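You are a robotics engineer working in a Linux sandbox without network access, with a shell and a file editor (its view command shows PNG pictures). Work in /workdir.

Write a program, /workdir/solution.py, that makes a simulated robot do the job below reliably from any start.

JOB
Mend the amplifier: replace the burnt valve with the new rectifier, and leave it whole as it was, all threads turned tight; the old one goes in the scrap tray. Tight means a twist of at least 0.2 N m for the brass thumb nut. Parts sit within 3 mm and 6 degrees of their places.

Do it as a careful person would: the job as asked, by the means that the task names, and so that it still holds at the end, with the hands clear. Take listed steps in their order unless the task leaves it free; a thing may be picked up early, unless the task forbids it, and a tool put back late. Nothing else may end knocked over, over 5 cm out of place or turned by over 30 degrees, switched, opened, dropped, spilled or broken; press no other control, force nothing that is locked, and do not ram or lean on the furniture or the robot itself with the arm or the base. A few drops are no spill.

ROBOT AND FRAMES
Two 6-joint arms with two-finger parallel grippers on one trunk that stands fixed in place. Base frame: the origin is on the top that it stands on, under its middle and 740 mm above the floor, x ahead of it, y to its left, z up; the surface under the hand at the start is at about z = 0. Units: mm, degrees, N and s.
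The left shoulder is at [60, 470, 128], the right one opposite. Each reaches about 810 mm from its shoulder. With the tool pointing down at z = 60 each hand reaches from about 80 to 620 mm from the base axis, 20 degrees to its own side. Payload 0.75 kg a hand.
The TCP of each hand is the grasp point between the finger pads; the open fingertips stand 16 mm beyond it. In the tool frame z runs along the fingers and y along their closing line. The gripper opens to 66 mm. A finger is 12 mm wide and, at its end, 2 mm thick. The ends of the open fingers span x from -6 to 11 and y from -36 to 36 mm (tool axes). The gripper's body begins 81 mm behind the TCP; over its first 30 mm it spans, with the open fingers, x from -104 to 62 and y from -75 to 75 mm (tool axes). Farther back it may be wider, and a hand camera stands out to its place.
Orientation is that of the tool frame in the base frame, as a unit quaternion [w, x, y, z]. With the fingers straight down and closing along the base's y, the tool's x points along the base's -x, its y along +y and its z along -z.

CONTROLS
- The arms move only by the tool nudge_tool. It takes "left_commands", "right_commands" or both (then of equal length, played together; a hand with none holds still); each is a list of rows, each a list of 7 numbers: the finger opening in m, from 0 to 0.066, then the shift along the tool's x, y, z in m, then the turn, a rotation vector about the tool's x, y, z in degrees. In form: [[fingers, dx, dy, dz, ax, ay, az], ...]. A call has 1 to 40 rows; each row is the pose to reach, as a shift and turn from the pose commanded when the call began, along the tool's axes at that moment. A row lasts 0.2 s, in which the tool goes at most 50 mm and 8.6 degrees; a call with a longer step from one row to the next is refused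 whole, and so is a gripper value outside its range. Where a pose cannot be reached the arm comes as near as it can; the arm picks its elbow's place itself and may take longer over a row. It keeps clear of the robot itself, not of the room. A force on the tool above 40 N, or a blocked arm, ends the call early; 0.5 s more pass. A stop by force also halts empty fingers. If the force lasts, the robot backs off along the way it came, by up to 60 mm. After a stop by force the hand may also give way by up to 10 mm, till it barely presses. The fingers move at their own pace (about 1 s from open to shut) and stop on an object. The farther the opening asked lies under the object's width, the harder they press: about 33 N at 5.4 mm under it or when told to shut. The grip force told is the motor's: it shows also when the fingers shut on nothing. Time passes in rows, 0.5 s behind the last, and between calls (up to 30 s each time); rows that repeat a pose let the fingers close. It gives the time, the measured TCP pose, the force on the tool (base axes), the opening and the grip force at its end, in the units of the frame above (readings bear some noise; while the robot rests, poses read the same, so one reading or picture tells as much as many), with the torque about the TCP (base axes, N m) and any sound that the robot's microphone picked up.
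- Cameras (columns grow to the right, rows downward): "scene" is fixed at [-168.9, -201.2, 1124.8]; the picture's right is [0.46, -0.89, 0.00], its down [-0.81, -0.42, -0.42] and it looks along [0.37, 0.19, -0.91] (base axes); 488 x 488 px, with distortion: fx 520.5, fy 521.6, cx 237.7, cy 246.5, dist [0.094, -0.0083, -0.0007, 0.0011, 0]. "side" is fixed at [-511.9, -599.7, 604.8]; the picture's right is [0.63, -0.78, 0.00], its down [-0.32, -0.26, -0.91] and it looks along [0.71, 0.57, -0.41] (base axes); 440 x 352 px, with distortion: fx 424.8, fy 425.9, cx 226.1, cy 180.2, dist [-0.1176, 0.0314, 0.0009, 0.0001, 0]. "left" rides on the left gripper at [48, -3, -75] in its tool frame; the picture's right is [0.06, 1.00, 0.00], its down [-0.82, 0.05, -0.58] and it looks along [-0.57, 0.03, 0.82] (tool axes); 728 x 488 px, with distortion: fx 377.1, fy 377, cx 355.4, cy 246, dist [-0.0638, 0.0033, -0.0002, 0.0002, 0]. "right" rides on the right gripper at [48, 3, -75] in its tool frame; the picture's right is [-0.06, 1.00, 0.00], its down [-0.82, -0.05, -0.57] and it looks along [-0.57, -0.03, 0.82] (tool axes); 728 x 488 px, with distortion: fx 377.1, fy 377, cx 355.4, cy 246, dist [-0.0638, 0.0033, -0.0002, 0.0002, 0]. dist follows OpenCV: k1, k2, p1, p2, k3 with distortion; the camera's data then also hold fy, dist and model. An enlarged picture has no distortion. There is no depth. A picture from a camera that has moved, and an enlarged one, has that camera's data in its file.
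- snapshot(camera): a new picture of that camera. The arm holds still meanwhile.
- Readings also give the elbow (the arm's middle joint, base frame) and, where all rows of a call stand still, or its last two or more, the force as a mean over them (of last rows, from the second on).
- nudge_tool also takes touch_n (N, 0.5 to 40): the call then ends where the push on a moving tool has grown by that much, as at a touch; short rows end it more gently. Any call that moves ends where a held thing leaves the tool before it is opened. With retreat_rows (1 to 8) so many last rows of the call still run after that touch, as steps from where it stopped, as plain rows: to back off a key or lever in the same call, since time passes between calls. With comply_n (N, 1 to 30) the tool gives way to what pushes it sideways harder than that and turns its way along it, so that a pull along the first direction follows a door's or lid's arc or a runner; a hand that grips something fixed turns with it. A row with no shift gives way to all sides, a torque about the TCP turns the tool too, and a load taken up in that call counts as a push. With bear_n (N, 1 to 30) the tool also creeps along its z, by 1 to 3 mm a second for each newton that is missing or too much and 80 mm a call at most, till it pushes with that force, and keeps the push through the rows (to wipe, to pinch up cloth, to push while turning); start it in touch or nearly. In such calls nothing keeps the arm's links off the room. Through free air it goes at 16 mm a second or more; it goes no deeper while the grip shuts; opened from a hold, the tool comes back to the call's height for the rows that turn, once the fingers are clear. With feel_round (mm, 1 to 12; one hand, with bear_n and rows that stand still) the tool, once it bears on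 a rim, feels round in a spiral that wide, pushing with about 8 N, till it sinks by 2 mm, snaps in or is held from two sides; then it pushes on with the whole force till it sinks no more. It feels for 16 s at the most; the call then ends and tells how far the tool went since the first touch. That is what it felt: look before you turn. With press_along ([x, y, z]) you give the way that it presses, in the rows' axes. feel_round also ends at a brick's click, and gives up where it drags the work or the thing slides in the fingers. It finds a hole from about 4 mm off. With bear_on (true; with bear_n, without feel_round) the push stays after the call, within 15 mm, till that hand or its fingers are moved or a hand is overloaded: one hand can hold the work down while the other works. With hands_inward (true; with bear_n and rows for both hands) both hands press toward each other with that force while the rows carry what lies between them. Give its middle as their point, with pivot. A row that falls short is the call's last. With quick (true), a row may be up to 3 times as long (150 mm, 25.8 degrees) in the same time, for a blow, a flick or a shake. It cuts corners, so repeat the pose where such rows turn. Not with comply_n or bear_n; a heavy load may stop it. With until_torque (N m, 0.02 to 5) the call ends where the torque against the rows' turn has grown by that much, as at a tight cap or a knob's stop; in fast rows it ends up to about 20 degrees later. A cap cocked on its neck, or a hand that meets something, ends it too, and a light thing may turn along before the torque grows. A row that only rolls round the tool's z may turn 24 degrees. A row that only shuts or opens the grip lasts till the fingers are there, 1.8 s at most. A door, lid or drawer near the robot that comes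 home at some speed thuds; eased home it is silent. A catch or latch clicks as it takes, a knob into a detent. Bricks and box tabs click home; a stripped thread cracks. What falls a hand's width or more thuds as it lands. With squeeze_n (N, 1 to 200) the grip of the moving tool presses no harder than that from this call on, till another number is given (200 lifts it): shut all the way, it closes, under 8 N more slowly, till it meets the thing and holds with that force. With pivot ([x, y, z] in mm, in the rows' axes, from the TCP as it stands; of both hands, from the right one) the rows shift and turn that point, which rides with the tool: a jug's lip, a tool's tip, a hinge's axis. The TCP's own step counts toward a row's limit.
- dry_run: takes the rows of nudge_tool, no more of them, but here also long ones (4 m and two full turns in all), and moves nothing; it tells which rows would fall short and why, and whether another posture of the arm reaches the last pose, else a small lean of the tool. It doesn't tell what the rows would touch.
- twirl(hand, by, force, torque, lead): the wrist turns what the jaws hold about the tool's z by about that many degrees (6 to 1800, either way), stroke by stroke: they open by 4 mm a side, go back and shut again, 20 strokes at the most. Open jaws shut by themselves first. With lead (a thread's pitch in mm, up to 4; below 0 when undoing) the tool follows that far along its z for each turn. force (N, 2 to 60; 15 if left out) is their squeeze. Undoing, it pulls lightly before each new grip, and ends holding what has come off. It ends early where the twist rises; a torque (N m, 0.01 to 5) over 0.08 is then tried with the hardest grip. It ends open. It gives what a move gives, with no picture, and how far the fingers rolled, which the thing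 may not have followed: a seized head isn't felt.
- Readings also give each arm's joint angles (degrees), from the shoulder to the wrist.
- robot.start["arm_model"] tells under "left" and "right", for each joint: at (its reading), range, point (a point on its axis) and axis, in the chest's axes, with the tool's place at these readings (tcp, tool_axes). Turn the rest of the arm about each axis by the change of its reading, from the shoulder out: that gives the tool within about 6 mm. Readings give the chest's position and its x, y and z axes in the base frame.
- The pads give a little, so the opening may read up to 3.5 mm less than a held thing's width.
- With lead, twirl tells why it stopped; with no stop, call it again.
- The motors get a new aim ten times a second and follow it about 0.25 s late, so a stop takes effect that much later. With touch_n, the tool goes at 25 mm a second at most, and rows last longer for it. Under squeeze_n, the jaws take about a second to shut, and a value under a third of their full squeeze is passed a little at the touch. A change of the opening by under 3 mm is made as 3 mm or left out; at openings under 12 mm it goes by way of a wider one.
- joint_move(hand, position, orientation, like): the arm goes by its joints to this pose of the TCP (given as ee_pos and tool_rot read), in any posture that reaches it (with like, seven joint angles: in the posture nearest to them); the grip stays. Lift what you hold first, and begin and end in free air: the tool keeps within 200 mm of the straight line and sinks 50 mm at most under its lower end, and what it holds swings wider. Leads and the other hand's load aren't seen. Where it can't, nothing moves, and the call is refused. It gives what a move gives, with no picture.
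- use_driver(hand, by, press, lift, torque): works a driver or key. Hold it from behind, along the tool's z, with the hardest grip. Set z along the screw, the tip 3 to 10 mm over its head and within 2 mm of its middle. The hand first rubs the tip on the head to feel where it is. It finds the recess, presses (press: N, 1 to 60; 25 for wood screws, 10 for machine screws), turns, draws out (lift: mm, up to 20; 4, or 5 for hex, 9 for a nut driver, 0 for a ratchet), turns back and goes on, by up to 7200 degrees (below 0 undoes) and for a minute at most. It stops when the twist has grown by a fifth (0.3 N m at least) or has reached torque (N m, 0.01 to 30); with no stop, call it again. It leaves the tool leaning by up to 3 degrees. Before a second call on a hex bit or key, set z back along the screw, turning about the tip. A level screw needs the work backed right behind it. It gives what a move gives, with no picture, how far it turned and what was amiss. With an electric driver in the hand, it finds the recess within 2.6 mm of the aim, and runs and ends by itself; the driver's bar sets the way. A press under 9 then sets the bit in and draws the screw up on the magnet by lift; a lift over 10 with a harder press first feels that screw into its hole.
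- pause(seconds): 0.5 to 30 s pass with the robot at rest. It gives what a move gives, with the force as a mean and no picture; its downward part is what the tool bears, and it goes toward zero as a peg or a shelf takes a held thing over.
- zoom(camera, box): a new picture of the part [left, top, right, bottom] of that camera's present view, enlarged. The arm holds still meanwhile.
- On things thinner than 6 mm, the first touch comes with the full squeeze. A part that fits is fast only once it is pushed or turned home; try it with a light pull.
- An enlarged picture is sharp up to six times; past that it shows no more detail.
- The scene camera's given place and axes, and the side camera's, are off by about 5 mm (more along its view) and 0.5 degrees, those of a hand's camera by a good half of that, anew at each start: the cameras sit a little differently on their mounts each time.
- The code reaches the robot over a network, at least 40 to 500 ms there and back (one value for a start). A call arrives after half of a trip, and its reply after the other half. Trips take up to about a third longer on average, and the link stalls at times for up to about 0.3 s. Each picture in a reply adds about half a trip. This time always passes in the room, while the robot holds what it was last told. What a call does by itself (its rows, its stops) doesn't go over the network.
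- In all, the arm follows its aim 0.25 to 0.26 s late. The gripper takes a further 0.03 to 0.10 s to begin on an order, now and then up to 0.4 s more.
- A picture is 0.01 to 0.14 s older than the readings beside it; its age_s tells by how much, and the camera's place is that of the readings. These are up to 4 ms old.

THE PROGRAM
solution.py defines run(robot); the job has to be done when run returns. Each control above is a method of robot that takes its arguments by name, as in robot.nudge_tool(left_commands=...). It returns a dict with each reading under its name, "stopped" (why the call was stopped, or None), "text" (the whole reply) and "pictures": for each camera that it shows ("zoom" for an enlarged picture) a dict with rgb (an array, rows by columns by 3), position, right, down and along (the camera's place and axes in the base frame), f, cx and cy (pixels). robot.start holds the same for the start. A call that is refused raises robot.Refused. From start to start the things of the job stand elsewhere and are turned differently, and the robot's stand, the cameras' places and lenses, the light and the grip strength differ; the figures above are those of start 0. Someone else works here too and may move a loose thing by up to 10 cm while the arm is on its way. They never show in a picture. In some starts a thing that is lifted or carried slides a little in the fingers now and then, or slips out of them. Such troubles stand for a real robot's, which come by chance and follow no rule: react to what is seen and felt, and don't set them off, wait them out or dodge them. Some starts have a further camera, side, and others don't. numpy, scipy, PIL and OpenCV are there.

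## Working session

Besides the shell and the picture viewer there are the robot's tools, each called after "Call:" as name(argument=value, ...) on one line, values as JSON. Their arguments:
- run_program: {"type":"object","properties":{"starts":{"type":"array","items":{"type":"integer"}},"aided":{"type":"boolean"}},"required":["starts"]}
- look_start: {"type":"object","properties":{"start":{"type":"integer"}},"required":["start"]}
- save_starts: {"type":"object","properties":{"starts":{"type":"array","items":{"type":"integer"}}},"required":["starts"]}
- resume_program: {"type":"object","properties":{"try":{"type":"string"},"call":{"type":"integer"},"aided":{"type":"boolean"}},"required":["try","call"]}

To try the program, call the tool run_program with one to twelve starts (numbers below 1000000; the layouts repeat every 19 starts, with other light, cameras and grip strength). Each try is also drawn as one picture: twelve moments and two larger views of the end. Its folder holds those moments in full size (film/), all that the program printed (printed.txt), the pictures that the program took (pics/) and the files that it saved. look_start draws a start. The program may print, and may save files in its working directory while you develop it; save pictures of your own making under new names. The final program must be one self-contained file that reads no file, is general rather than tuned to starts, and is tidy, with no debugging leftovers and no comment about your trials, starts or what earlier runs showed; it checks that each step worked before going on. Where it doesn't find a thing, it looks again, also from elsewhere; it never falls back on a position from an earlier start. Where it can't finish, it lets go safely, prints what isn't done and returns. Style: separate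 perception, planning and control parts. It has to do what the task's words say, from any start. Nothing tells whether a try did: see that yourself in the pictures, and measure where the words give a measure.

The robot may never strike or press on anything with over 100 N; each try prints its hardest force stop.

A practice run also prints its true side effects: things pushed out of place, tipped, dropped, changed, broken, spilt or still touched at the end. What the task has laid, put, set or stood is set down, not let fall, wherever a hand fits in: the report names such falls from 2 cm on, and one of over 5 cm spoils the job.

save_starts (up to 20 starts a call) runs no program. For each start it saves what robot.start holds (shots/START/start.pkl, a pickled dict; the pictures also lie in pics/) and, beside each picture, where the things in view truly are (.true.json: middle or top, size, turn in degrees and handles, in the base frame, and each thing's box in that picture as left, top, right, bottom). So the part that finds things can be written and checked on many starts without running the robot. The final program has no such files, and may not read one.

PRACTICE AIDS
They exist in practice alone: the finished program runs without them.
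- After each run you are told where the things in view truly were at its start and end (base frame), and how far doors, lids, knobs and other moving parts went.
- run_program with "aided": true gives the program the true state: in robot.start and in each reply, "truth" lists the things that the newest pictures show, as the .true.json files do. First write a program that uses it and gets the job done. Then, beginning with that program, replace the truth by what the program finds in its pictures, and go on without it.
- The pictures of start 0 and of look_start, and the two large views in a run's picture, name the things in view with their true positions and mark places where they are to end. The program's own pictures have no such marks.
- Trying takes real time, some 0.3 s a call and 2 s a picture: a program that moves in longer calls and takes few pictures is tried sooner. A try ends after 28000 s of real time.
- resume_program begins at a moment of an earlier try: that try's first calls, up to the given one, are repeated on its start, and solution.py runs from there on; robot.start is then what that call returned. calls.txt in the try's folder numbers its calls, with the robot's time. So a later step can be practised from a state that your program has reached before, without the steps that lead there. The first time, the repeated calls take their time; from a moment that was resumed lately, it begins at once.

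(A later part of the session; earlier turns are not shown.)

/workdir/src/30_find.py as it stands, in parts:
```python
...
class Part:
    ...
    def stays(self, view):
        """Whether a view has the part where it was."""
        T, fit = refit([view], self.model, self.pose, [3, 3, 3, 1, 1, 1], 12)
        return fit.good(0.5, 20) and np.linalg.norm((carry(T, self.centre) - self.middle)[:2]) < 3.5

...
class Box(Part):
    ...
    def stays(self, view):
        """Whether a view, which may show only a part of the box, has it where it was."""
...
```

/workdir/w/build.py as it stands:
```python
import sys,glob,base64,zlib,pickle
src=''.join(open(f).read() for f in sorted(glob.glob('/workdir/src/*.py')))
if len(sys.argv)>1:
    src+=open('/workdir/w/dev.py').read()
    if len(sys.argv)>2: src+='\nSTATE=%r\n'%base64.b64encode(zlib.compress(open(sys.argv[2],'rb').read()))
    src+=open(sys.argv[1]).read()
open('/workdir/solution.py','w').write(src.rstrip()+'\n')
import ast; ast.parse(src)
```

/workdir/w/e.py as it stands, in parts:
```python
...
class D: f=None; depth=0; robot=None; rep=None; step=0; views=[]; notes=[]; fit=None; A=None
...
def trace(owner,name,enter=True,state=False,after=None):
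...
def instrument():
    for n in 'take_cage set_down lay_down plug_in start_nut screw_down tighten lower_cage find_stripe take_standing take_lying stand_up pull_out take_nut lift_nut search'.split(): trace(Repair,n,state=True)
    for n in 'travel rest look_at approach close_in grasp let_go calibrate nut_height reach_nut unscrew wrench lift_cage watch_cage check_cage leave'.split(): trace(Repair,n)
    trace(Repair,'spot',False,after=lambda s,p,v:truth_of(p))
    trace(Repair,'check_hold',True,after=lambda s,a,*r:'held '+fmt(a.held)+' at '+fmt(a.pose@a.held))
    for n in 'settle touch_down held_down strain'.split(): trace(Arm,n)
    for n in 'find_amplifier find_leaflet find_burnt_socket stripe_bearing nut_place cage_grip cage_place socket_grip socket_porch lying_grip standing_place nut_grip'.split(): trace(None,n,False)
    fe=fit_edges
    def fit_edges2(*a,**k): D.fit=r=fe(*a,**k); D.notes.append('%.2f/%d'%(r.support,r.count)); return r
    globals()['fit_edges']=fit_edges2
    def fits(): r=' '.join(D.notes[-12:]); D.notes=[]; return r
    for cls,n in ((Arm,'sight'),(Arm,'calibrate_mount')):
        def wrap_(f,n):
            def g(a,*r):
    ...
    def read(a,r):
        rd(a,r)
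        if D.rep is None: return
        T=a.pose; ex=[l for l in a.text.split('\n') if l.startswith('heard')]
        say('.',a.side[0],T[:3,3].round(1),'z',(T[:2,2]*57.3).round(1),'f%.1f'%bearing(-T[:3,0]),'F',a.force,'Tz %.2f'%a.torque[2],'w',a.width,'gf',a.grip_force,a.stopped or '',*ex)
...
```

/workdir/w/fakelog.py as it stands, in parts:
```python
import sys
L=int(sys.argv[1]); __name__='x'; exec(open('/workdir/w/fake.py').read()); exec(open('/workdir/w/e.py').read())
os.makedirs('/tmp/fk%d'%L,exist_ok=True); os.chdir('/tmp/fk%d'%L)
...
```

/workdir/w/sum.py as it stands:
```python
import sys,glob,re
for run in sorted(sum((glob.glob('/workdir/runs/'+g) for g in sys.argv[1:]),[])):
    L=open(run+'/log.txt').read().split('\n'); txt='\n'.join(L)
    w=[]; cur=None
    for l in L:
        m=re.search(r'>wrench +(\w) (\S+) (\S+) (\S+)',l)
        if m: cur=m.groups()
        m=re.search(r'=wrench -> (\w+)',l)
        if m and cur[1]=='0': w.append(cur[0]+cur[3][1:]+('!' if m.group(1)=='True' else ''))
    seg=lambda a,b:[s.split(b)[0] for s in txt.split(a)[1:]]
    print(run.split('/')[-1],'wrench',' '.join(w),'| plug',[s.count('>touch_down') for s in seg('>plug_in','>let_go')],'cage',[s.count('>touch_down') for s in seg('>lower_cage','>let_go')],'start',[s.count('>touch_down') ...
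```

```bash
cd /workdir && cat src/50_bench.py src/40_arm.py
```

```text
# ======================================================================================
# Control: skills that all steps share
# ======================================================================================

REST = (230.0, 440.0, 350.0)  # where the left hand waits, in the base frame; the right one is opposite


class Workbench:
    """Both arms and what they know of the bench."""

    def __init__(self, robot):
        self.robot = robot
        self.left, self.right = self.arms = [Arm(robot, side, robot.start) for side in ("left", "right")]
        self.amplifier, self.room, self.mat = Amplifier(), Room(), Mat()
        self.searches = 0

    def other(self, arm):
        return self.right if arm is self.left else self.left

    def note(self, part, T):
        part.pose, part.lost = T, False
        self.room.put(part.name, T, part.boxes, part.radius)

    # ---- getting about

    def travel(self, arm, goal, opening=None):
        other = self.other(arm)
        if not other.resting:
            points = other.outline()
            self.room.put("other hand", other.pose, [(points.min(0) - 70 * EZ, points.max(0))])
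        ways = Ways(arm, goal, self.room, arm.outline(opening))
        way = ways.plain() or ways.winding()
        self.room.take("other hand")
        arm.follow(needed(way, f"clear way for the {arm.side} arm"), opening)

    def rest(self, arm):
        if not arm.resting:
            self.travel(arm, inverse(arm.bench) @ hand_pose(np.multiply(REST, (1, arm.end, 1)), 0))
            arm.resting = True

    def alone(self, arm):
        """Send the other arm out of this one's way."""
        self.rest(self.other(arm))
        return arm

    # ---- looking

    def sight(self, arm, must=False):
        """A new view; where the amplifier shows in it, the hand's pose is corrected by that."""
        view, other = arm.look(), self.other(arm)
        clear = view if other.load is None else view.without(carry(other.pose @ other.held, other.load.points))
        if not arm.sight(self.amplifier, clear) and must:
            raise Trouble(f"the {arm.side} camera does not make out the amplifier")
        return view.at(arm.pose @ arm.mount)

    def look_at(self, arm, point, distance, facing=None, must=False):
        goal = needed(look_pose(arm, self.room, point, distance, facing), "place to look from")
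        self.travel(arm, goal, OPEN if arm.load is None else None)
        return self.sight(arm, must)

    def spot(self, part, view):
        """Bring a part's pose up to date by a view; False if the view does not show it."""
        T = part.find(view)
        if T is not None:
            self.note(part, T)
        part.lost = T is None
        return T is not None

    def search(self, arm, part, middle=None):
        """Look for a part, first where it was last and then ever farther around."""
        spots = grid_points(part.middle if middle is None else middle, 420, 60.0)
        spots[:, 2] = [ground(spot) + 10 for spot in spots]
        swing, self.searches = (0, 50, -50)[self.searches % 3], self.searches + 1
        looks = 0
        while len(spots) and looks < 14:
            done = np.arange(len(spots)) == 0
            with contextlib.suppress(Trouble):
                view = self.look_at(arm, spots[0], 330, bearing(spots[0] - arm.shoulder) + swing)
                self.mat.add(view)
                if self.spot(part, view):
                    self.searches = 0
                    return
                shown = view.shows(spots[:, None] + disc_points(40)).all(1) & (view.depth(spots) < 500)
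                done |= shown & ~behind(spots, view.eye, self.amplifier(view.eye)[1])
                looks += 1
            spots = spots[~done]
        raise Trouble(f"the {part.name} is nowhere to be seen")

    def check_hold(self, arm, view, closely=None):
        """Find how the part sits in the fingers now; `closely` is a point of it to enlarge."""
        part, hand, spread = arm.load, arm.pose, [4, 1, 4, 1.5, 8, 1.5]
        slides = [np.zeros(6)] + [sign * size * np.eye(6)[axis] for sign in (-1, 1)
                                  for axis, size in ((0, 6), (2, 7), (4, 12))]

        def fitted(view, start, reaches):
            return fit_edges([view.unmasked()], part.model, lambda x: hand @ step(x) @ arm.held, spread, reaches, start)

        fits = [fitted(view, slide, (20, 12, 8, 5, 3, 2)) for slide in slides]
        fit = max(fits, key=lambda f: f.support + 0.05 * (f is fits[0]))
        if not fit.good(0.4):
            return False
        arm.held = step(fit.x) @ arm.held
        if closely is not None:
            fit = fitted(arm.look_closely(carry(hand @ arm.held, closely[0]), closely[1]), None, (12, 8, 5, 4))
            if fit.good(0.4):
                arm.held = step(fit.x) @ arm.held
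        return True

    # ---- taking and setting down

    def approach(self, arm, part, plan, back, near):
        """Put the open fingers round a part, by way of looks from `back` and from `near` before it.

        `plan` gives a grip and an opening for the part's pose.  It is asked anew if the part has moved.
        """
        doubted = None
        for _ in range(6):
            confirmed = False
            if part.lost:
                before = part.middle
                self.search(arm, part)
                confirmed = np.linalg.norm(part.middle - before) < 6
            before, (grip, opening) = part.pose, plan()
            self.travel(arm, backed(grip, back), opening)
            if not self.spot(part, self.sight(arm)) and not confirmed:
                continue
            part.lost, planned, grip = False, grip, part.pose @ inverse(before) @ grip
            if np.linalg.norm(difference(grip, planned)) > 14:
                continue
            arm.settle(backed(grip, near), within=0.7)
            if part.stays(arm.look()) or (doubted is not None and np.linalg.norm(part.middle - doubted) < 3):
                self.close_in(arm, grip)
                return grip
            doubted = part.middle
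            arm.move(backed(grip, back))
        raise Trouble(f"the {part.name} does not stay where it was seen")

    @staticmethod
    def close_in(arm, grip):
        arm.move(grip, pace=6.0)
        if np.linalg.norm(arm.place - grip[:3, 3]) > 9:
            raise Trouble(f"something is in the way of the {arm.side} hand")

    def grasp(self, arm, part, gently=False):
        held = inverse(arm.pose) @ part.pose
        if gently:
            arm.grip(0, 8)
        arm.grip(0)
        if abs(arm.width - part.width) > 5:
            part.lost = True
            raise Trouble(f"the fingers have missed the {part.name}")
        arm.load, arm.held = part, shifted(held, -carry(held, part.points.mean(0))[1] * EY)
        self.room.take(part.name)

    def let_go(self, arm, opening, T=None):
        """Open the fingers without a jerk; T is the part's pose, if it is not the one it was held in."""
        part = arm.load
        arm.relax()
        arm.grip(0, 3)
        self.note(part, arm.pose @ arm.held if T is None else T)
        arm.load = None
        arm.grip(min(part.width + 8, opening))
        if opening > arm.opening + 3:
            arm.grip(opening)

    def set_down(self, arm, place, opening, back):
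        """Stand the held part on the mat, draw the hand back and see that the part is there."""
        part = arm.load
        self.travel(arm, shifted(place @ inverse(arm.held), 28 * EZ))
        self.check_hold(arm, self.sight(arm))
        goal = place @ inverse(arm.held)
        arm.settle(shifted(goal, 12 * EZ), within=2.0, twist=3.0)
        if arm.touch_down(goal, 6, 10) > 7:
            self.room.put(f"something at {np.round(place[:2, 3])}", pose(place[:3, 3] * [1, 1, 0]), [STAND])
            raise Trouble(f"something lies where the {part.name} was to go")
        self.let_go(arm, opening, shifted(place, (arm.place - goal[:3, 3]) * [1, 1, 0]))
        arm.move(backed(arm.pose, back), pace=12.0)
        if not self.spot(part, self.sight(arm)):
            self.search(arm, part)

    def lay_down(self, arm, places, tray=None):
        """Lay the held valve on its side, at one of the places: on the mat, or in a tray."""
        def plan(places):
            floor = 0.0 if tray is None else TRAY_FLOOR
            return needed(laying_way(arm, self.room, places, floor), f"way to lay the {arm.load.name} down")

        way, _, place = plan(places)
        self.travel(arm, shifted(way[0], 40 * EZ))
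        view = self.sight(arm)
        if tray is not None and not tray.stays(view):
            tray.lost = True
            raise Trouble(f"the {tray.name} has been moved")
        self.check_hold(arm, view)
        way, valve, _ = plan([place])
        self.travel(arm, shifted(way[0], 15 * EZ))
        arm.move(shifted(way[0], 2 * EZ), pace=5.0)
        arm.grip(0, 8)
        arm.send(arm.lead(arm.route(way + [way[-1]], 4.0, 3.0))[0])
        self.let_go(arm, 44, valve)
        arm.move(shifted(arm.pose, 70 * EZ))

    # ---- mishaps

    def recover(self):
        """See what the hands still hold, and lift them off whatever they touch."""
        reply = self.robot.pause(seconds=1.0)
        for arm in self.arms:
            arm.read(reply)
            if arm.resting:
                continue
            if arm.slipped:
                arm.load.pose, arm.load.lost = arm.pose @ arm.held, True
                arm.load = None
            with contextlib.suppress(Trouble):
                arm.relax()
                arm.grip(min(max(arm.width, 24) + 10, OPEN) if arm.load is None else 0)
                arm.move(shifted(arm.pose, 35 * EZ), pace=8.0)

    def persist(self, action, tries=5):
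        """Do a step, and take it up again after a mishap."""
        for left in reversed(range(tries)):
            try:
                return action()
            except (Trouble, self.robot.Refused, np.linalg.LinAlgError) as mishap:
                self.recover()
                if not left:
                    raise Trouble(str(mishap)) from mishap

    def put_down_here(self, arm):
        """Lower the load until it bears on whatever is beneath it, and let go."""
        height = carry(arm.pose, arm.outline())[:, 2].min()
        arm.touch_down(shifted(arm.pose, -height * EZ), height, 10, height)
        self.let_go(arm, OPEN)
        arm.move(shifted(arm.pose, 50 * EZ))

# ======================================================================================
# Control: one arm
# ======================================================================================

OPEN = 66.0
PLAY = np.array([0.25, 0.42, 0.33, 0.08, 0.03, 0.27])  # how far a moving joint trails its aim
STIFFNESS = np.array([43.0, 265.0, 227.0, 10.4, 37.1, 10.4])  # of each joint, in N m a radian


class Arm:
    """An arm that learns from its camera where its hand truly is, and moves by that.

    The true pose is  base @ forward(q + offsets) @ tool.  A Kalman filter keeps the 18
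    numbers of offsets, base and tool.  `aim` is the posture that is commanded at present.
    `load` is the part in the fingers, if any, and `held` its pose in the tool frame.
    """

    def __init__(self, robot, side, start):
        self.robot, self.side = robot, side
        self.end = 1 if side == "left" else -1
        chest = pose(start["chest position"], np.array(start["chest axes"], float).T)
        self.chain = Chain(start["arm_model"][side], chest)
        self.read(start)
        self.opening = OPEN
        self.rated_mount = inverse(self.read_pose) @ View(start["pictures"][side]).pose
        self.mount = self.rated_mount
        self.bench = np.eye(4)
        self.errors = np.zeros(18)
        self.cov = np.diag(np.array([1.2, 1, 1, 2.5, 2, 2.5, 12, 12, 3, 0.6, 0.6, 2, 1, 1, 1, 0.3, 0.3, 0.3]) ** 2)
        self.aim = self.q.copy()
        self.load = self.held = self.last_view = None
        self.resting = False

    # ---- readings and the true pose

    def read(self, reply):
        w, x, y, z = reply[self.side + "_tool_rot"]
        self.q = np.array(reply[self.side + "_joint angles"], float)[JOINTS]
        self.locate(pose(reply[self.side + "_ee_pos"], Rotation.from_quat([x, y, z, w]).as_matrix()))
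        self.force = np.array(reply[self.side + "_force"], float)
        self.torque = np.array(reply[self.side + "_ft_torque"], float)
        self.width = float(reply[self.side + "_grip_width"])
        self.grip_force = float(reply[self.side + "_gripper_force"])
        self.stopped, self.text = reply.get("stopped"), reply.get("text", "")

    def locate(self, read_pose):
        """Refine the joint angles by a reading of the tool's pose."""
        self.read_pose = read_pose
        T, J = self.chain.motion(self.q)
        weight = np.array([1, 1, 1, 0.5, 0.5, 0.5])
        J, miss = J * weight[:, None], difference(read_pose, T) * weight
        self.q = self.q + np.linalg.solve(J.T @ J + np.eye(6), J.T @ miss)

    def base(self, errors):
        foot = pose(carry(self.chain.chest, self.chain.points[0]))
        return inverse(self.bench) @ foot @ step(errors[6:12]) @ inverse(foot)

    def true_pose(self, q, errors=None):
        errors = self.errors if errors is None else errors
        return self.base(errors) @ self.chain.forward(q + errors[:6]) @ step(errors[12:])

    @property
    def pose(self):
        return self.true_pose(self.q)

    @property
    def place(self):
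        return self.pose[:3, 3]

    def joint_places(self, q):
        return carry(self.base(self.errors), self.chain.frames(q + self.errors[:6])[2])

    @property
    def shoulder(self):
        return self.joint_places(self.q)[1]

    def joints_for(self, goal):
        q = self.chain.solve(inverse(self.base(self.errors)) @ goal @ inverse(step(self.errors[12:])))
        return None if q is None else q - self.errors[:6]

    def reach_for(self, goal):
        q = self.joints_for(goal)
        if q is None:
            raise Trouble(f"the {self.side} arm cannot reach {np.round(goal[:3, 3])}")
        return q

    def outline(self, opening=0.0):
        """Points on the hand and its load, in the tool frame."""
        if self.load is None:
            return hand_points(max(self.width, opening or 0.0))
        return np.vstack([hand_points(self.width), carry(self.held, self.load.points)])

    @property
    def slipped(self):
        return self.load is not None and abs(self.width - self.load.width) > 7

    def heard(self, sound):
        return any(line.startswith("heard") and sound in line for line in self.text.splitlines())

    # ---- the hand camera

    def view(self, picture):
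        view = View(picture)
        self.locate(view.pose @ inverse(self.rated_mount))
        view = view.at(self.mount)
        hulls = finger_hulls(max(self.width, 0.0))
        for hull in hulls + ([] if self.load is None else [carry(self.held, self.load.points)]):
            view = view.without(hull, 5 * view.focal[0] / 377)
        return view.at(self.pose @ self.mount)

    def picture(self):
        return self.robot.snapshot(camera=self.side)["pictures"][self.side]

    def look(self):
        self.last_view = self.view(self.picture())
        return self.last_view

    def look_closely(self, point, radius):
        """An enlarged view of what lies within `radius` of a point."""
        whole = self.last_view.at(self.pose @ self.mount)
        middle = whole.pixels(point)
        half = max(radius * whole.focal[0] / max(whole.depth(point), 20.0), whole.height / 12)
        half = min(half, whole.height / 2) * np.array([whole.width / whole.height, 1])
        middle = np.clip(middle, half, np.array([whole.width, whole.height]) - half)
        box = [int(round(v)) for v in np.r_[middle - half, middle + half]]
        return self.view(self.robot.zoom(camera=self.side, box=box)["pictures"]["zoom"])

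    def calibrate_mount(self, pictures):
        """Find how the camera truly sits, from the open fingers in its pictures."""
        views = [View(picture).at(self.mount) for picture in pictures]
        fit = fit_edges(views, finger_model(OPEN + 0.05), lambda x: self.mount @ inverse(self.mount @ step(x)),
                        [2.5, 2.5, 3.5, 0.25, 0.25, 0.25], (28, 20, 14, 8, 5, 3, 2))
        if fit.good(0.6):
            self.mount = self.mount @ step(fit.x)
        return fit.good(0.6)

    def camera_slopes(self):
        back = inverse(self.pose @ self.mount)
        return np.stack([step_of(back @ self.true_pose(self.q, self.errors + 0.01 * e) @ self.mount) / 0.01
                         for e in np.eye(18)], 1)

    def sight(self, model, view):
        """Correct the hand's pose by how the amplifier looks in a view; tells whether it was seen."""
        drift = np.array([0.02, 0.03, 0.03, 0.06, 0.06, 0.08] + [0.1] * 3 + [0] * 3 + [0.05] * 3 + [0] * 3)
        self.cov = self.cov + np.diag(drift ** 2)
        H, camera = self.camera_slopes(), view.pose
        doubt = H @ self.cov @ H.T
        loose = doubt + np.diag([1.5, 1.5, 1.5, 0.5, 0.5, 0.5]) ** 2

        def place(x):
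            return camera @ inverse(camera @ step(x))

        fit = None
        if np.sqrt(np.trace(doubt[3:, 3:])) < 1.5:
            fit = fit_edges([view], model, place, loose, (9, 5, 3, 2))
        if fit is None or not fit.good():
            start = np.r_[0, 0, 0, search_camera_turn(view, model)]
            fit = fit_edges([view], model, place, 4 * loose + np.eye(6), (16, 12, 8, 5, 3, 2), start)
        if not fit.good(count=50):
            return False
        noise = fit.cov + np.diag([0.1, 0.1, 0.1, 0.03, 0.03, 0.03]) ** 2
        gain = self.cov @ H.T @ np.linalg.inv(doubt + noise)
        before, seen = self.errors.copy(), camera @ step(fit.x)
        for _ in range(3):
            miss = step_of(inverse(self.pose @ self.mount) @ seen)
            self.errors = before + gain @ (miss + H @ (self.errors - before))
        self.cov = self.cov - gain @ H @ self.cov
        return True

    # ---- moves

    def command(self, steps, openings, **options):
        """One call of rows: each a step from the present command, with an opening."""
        rows = [[float(v) for v in np.r_[np.clip(opening, 0, OPEN) / 1000, x[:3] / 1000, x[3:]]]
                for x, opening in zip(np.array(steps, float), openings)]
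        try:
            self.read(self.robot.nudge_tool(**{self.side + "_commands": rows}, **options))
        except self.robot.Refused as refusal:
            raise Trouble(f"a move was refused: {refusal}") from refusal
        self.opening, self.resting = openings[-1], False
        aim = self.chain.solve(self.chain.forward(self.aim) @ step(steps[-1]))
        self.aim = self.q.copy() if self.stopped or aim is None else aim
        if self.slipped:
            raise Trouble(f"the {self.load.name} has slipped out of the fingers")

    def send(self, aims, opening=None):
        """Command the joints through these aims, with as many rows as the row limits ask for."""
        poses = [self.chain.forward(self.aim)]
        for aim in map(self.chain.forward, aims):
            last, d = poses[-1], difference(aim, poses[-1])
            count = int(max(np.linalg.norm(d[:3]) / 48, np.linalg.norm(d[3:]) / 8.3)) + 1
            poses += [blend(last, aim, (i + 1) / count) for i in range(count)]
        for first in range(0, len(poses) - 1, 40):
            steps = [step_of(inverse(poses[first]) @ T) for T in poses[first + 1:first + 41]]
            self.command(steps, [self.opening if opening is None else opening] * len(steps))
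            if self.stopped:
                raise Trouble(f"the {self.side} hand was {self.stopped}")

    def route(self, goals, pace, swing):
        """Joint angles, a row apart, along straight lines through the goals."""
        q, now, path = self.q, self.pose, []
        for goal in goals:
            d = difference(goal, now)
            count = int(np.ceil(max(np.linalg.norm(d[:3]) / pace, np.linalg.norm(d[3:]) / swing, 1e-3)))
            for i in range(count):
                q, before = self.reach_for(blend(now, goal, (i + 1) / count)), q
                if self.chain.room(q) < min(-3, self.chain.room(before)) or abs(q - before).max() > 40:
                    raise Trouble(f"the {self.side} arm cannot go straight to {np.round(goal[:3, 3])}")
                path.append(q)
            now = goal
        return path

    def lead(self, path):
        """Aims that lead each joint by its play, so that the hand keeps to the path."""
        aims, lag, q = [], self.aim - self.q, self.q
        for goal in path:
            lag = np.where(abs(goal - q) > 0.025, np.sign(goal - q) * PLAY, lag)
            aims.append(goal + lag)
            q = goal
        return aims, lag

    def follow(self, path, opening=None):
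        """Run along a path of joint angles."""
        for first in range(0, len(path), 18):
            aims, meant = self.lead(path[first:first + 18])
            self.send(aims, opening)
            lag = self.aim - self.q
            self.aim = self.q + np.where(abs(lag - meant) < PLAY, 0.5 * (lag + meant), meant)

    def move(self, *goals, pace=15.0, swing=7.0, opening=None):
        self.follow(self.route(goals, pace, swing), opening)

    def settle(self, goal, tip=(0, 0, 0), within=0.3, twist=0.5):
        """Close in on a pose; `tip` (tool frame) is the point that has to come over its place.

        The big joints stick and slip, so the last millimetres are left to the wrist.
        """
        for _ in range(3):
            d = difference(goal, self.pose)
            if np.linalg.norm(d[:2]) < 2.5 and abs(d[2]) < 2 and np.linalg.norm(d[3:5]) < 1:
                break
            self.move(goal, pace=6.0, swing=3.0)

        def miss(q):
            T = self.true_pose(q)
            return np.r_[(carry(goal, tip) - carry(T, tip))[:2], difference(goal, T)[5]]

        for _ in range(6):
            left = miss(self.q)
            if np.linalg.norm(left[:2]) < within and abs(left[2]) < twist:
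                break
            slopes = np.stack([(left - miss(self.q + 0.01 * e)) / 0.01 for e in np.eye(6)[3:]], 1)
            change = np.r_[0, 0, 0, np.linalg.solve(slopes.T @ slopes + 0.01 * np.eye(3), slopes.T @ left)]
            change[5] *= abs(change[5]) > 0.6 * twist
            self.follow([self.q + 0.85 * change] * 2)
        return float(np.linalg.norm(miss(self.q)[:2]))

    def touch_down(self, goal, start, depth, expected=2.0):
        """Lower the hand by small steps until it bears on something; gives its height above the goal.

        Friction shows as force, so above the `expected` height only a clear halt counts.
        """
        self.move(shifted(goal, start * EZ), pace=4.0)
        free = max(self.force[2], 0.0)
        for z in np.arange(start - 2, -depth, -2.0):
            self.send(self.lead([self.reach_for(shifted(goal, z * EZ))])[0])
            height = self.place[2] - goal[2, 3]
            if height - z > 6 or (height < expected and height - z > 1.5 and self.force[2] - free > 4):
                break
        return self.place[2] - goal[2, 3]

    def strain(self, goal, force, straight=0.0):
        """Aim past a pose by as much as makes the soft joints give this upward force there.

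        With `straight` near 1 the force is less pure, but the hand springs straight up if it comes free.
        """
        q = self.reach_for(goal)
        torques = np.degrees(self.chain.motion(q)[1][2]) * force / 1000
        pure = q + np.degrees(torques / STIFFNESS)
        upright = self.joints_for(shifted(goal, (self.true_pose(pure)[2, 3] - goal[2, 3]) * EZ))
        self.send([pure if upright is None else pure + straight * (upright - pure)] * 2)

    def held_down(self):
        """Try to lift the hand a little; True if something keeps it where it is."""
        before = self.place[2]
        self.send(self.lead(self.route([shifted(self.pose, 13 * EZ)], 5.0, 3.0))[0])
        return self.place[2] - before < 6.5

    def relax(self):
        """Take the strain off the joints, so that the hand does not spring when it lets go."""
        self.send([self.q] * 2)

    def grip(self, opening, squeeze=200):
        self.command(np.zeros((2, 6)), [opening] * 2, squeeze_n=squeeze)

    def roll(self, rows, **options):
        """Turn about the fingers' axis; each row is an opening and an angle, clockwise from above."""
        self.command([(0, 0, 0, 0, 0, angle) for _, angle in rows], [opening for opening, _ in rows], **options)
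```

```bash
cd /workdir && sed -i "s/travel rest look_at approach close_in grasp/travel rest look_at approach grasp/" w/e.py && python3 - <<'E'
s=open('/workdir/w/sum.py').read()
s=s.replace(r"r'>wrench +(\w) (\S+) (\S+) (\S+)'", r"r'>wrench +(\w) (\S+) (\S+)'").replace("if m and cur[1]=='0': w.append(cur[0]+cur[3][1:]","if m and cur[1]=='2.50': w.append(cur[0]+cur[2][1:]")
s=s.replace("'rec',txt.count('RECOVER')","'rec',txt.count('RECOVER'),'stays',''.join(re.findall(r'=stays.*-> (\\w)',txt)),'wind',txt.count('=winding')")
open('/workdir/w/sum.py','w').write(s)
s=open('/workdir/w/e.py').read()
s=s.replace("    for n in 'settle touch_down","    trace(Part,'stays',False); trace(Ways,'winding',False)\n    for n in 'settle touch_down")
open('/workdir/w/e.py','w').write(s)
E
grep -n "def stays" -A14 src/30_find.py; cat w/dev.py; python3 w/build.py w/e.py && python3 w/lint.py | head
```

```text
133:    def stays(self, view):
134-        """Whether a view has the part where it was."""
135-        T, fit = refit([view], self.model, self.pose, [3, 3, 3, 1, 1, 1], 12)
136-        return fit.good(0.5, 20) and np.linalg.norm((carry(T, self.centre) - self.middle)[:2]) < 3.5
137-
138-    def is_twin(self, T):
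139-        size = np.ptp(self.points, axis=0).max()
140-        return self.twin.pose is not None and np.linalg.norm(carry(T, self.centre) - self.twin.middle) < 0.7 * size
141-
142-
143-class Box(Part):
144-    """A plain box of certain colours that stands on the mat."""
145-
146-    def __init__(self, name, box, colours, walls=None):
147-        super().__init__(name, box_model(box), walls or [box])
--
160:    def stays(self, view):
161-        """Whether a view, which may show only a part of the box, has it where it was."""
162-        low, high = self.points.min(0), self.points.max(0)
163-        outer, inner = (view.outline(carry(self.pose, box_points((low - rim, high + rim)))) & ~view.blind
164-                        for rim in np.array([(8, 8, 0), (-8, -8, 0)]))
165-        wrong = (view.mask(*self.colours) & ~outer) | (view.mask(MAT) & inner)
166-        return wrong.sum() < 0.03 * inner.sum()
167-
168-
169-class Cage(Part):
170-    """The valve cage; its frame is the bench frame when it is in its place."""
171-
172-    def __init__(self):
173-        super().__init__("valve cage", cage_model, [CAGE] + FLANGES, width=53.4)
174-

# ---------------- dev harness
import pickle, base64, zlib, time
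np.set_printoptions(precision=2,suppress=True,linewidth=170)
class Spy:
    def __init__(s,robot): s.r=robot; s.start=robot.start; s.Refused=robot.Refused; s.n=0; s.pics=0; s.truth={}; s.clock=0; s.note(robot.start)
    def note(s,r):
        for t in r.get('truth') or []:
            n=t['name']
            if n=='brass thumb nut': n='nut%+d'%(1 if t['centre'][1]>s.mid() else -1)
            s.truth[n]=t
        s.clock=r.get('clock',s.clock); s.last=r
    def mid(s): return s.truth['valve stand']['centre'][1]-230 if 'valve stand' in s.truth else 10
    def __getattr__(s,name):
        if name.startswith('__'): raise AttributeError(name)
        def call(**kw):
            r=getattr(s.r,name)(**kw); s.n+=1; s.pics+=name in('snapshot','zoom'); s.note(r); return r
        return call
def _mk(n): return object.__new__(globals()[n])
def _enc(o,memo):
    if isinstance(o,Spy): return ('@robot',)
    if type(o).__name__=='function': return ('@fn',o.__name__)
    if isinstance(o,Mat): return ('@mat',[(cv2.imencode('.png',(v.image[...,0]>200).astype(np.uint8)*255)[1].tobytes(),cv2.imencode('.png',v.blind.astype(np.uint8))[1].tobytes(),_enc(v,memo)) for v in o.views])
    if type(o).__name__ in globals() and hasattr(o,'__dict__') and not isinstance(o,type):
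        if id(o) in memo: return ('@ref',id(o))
        memo[id(o)]=1; d=dict(o.__dict__)
        if isinstance(o,View): d['image']=None; d['blind']=None
        return ('@obj',id(o),type(o).__name__,_enc(d,memo))
    if isinstance(o,dict): return {k:_enc(v,memo) for k,v in o.items()}
    if isinstance(o,list): return [_enc(v,memo) for v in o]
    if isinstance(o,tuple): return ('@tuple',[_enc(v,memo) for v in o])
    return o
def _dec(o,robot,memo):
    if isinstance(o,tuple):
        if o[0]=='@robot': return robot
        if o[0]=='@ref': return memo[o[1]]
        if o[0]=='@fn': return globals().get(o[1])
        if o[0]=='@mat':
            m=Mat()
            for im,bl,v in o[1]:
                v=_dec(v,robot,memo); v.image=np.dstack([cv2.imdecode(np.frombuffer(im,np.uint8),0).astype(np.float32)]*3); v.blind=cv2.imdecode(np.frombuffer(bl,np.uint8),0)>0; m.views.append(v)
            return m
        if o[0]=='@tuple': return tuple(_dec(v,robot,memo) for v in o[1])
        x=memo[o[1]]=_mk(o[2]); x.__dict__.update(_dec(o[3],robot,memo))
        if isinstance(x,Part) and not hasattr(x,'centre'): x.centre=(x.points.min(0)+x.points.max(0))/2
        if o[2]=='Repair' and getattr(x.burnt,'twin',None) is None: x.burnt.twin,x.rectifier.twin=x.rectifier,x.burnt
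        if o[2]=='Box': x.model=box_model(TRAY if 'tray' in x.name else STAND)
        return x
    if isinstance(o,dict): return {k:_dec(v,robot,memo) for k,v in o.items()}
    if isinstance(o,list): return [_dec(v,robot,memo) for v in o]
    return o
def restore(robot):
    n,t,k,o=pickle.loads(zlib.decompress(base64.b64decode(STATE))); robot.n=n; robot.truth={**t,**robot.truth}; return k,_dec(o,robot,{})
undefined y in top 0
undefined box in top 0
unused local T in misses 392
unused local twist in search_camera_turn 430
unused local side in valve_model 625
unused local toward in valve_skin 730
unused local radius in find 879
unused local plausible in find_anew 930
unused local tips in hand_points 1045
unused local place in clear 1106
```

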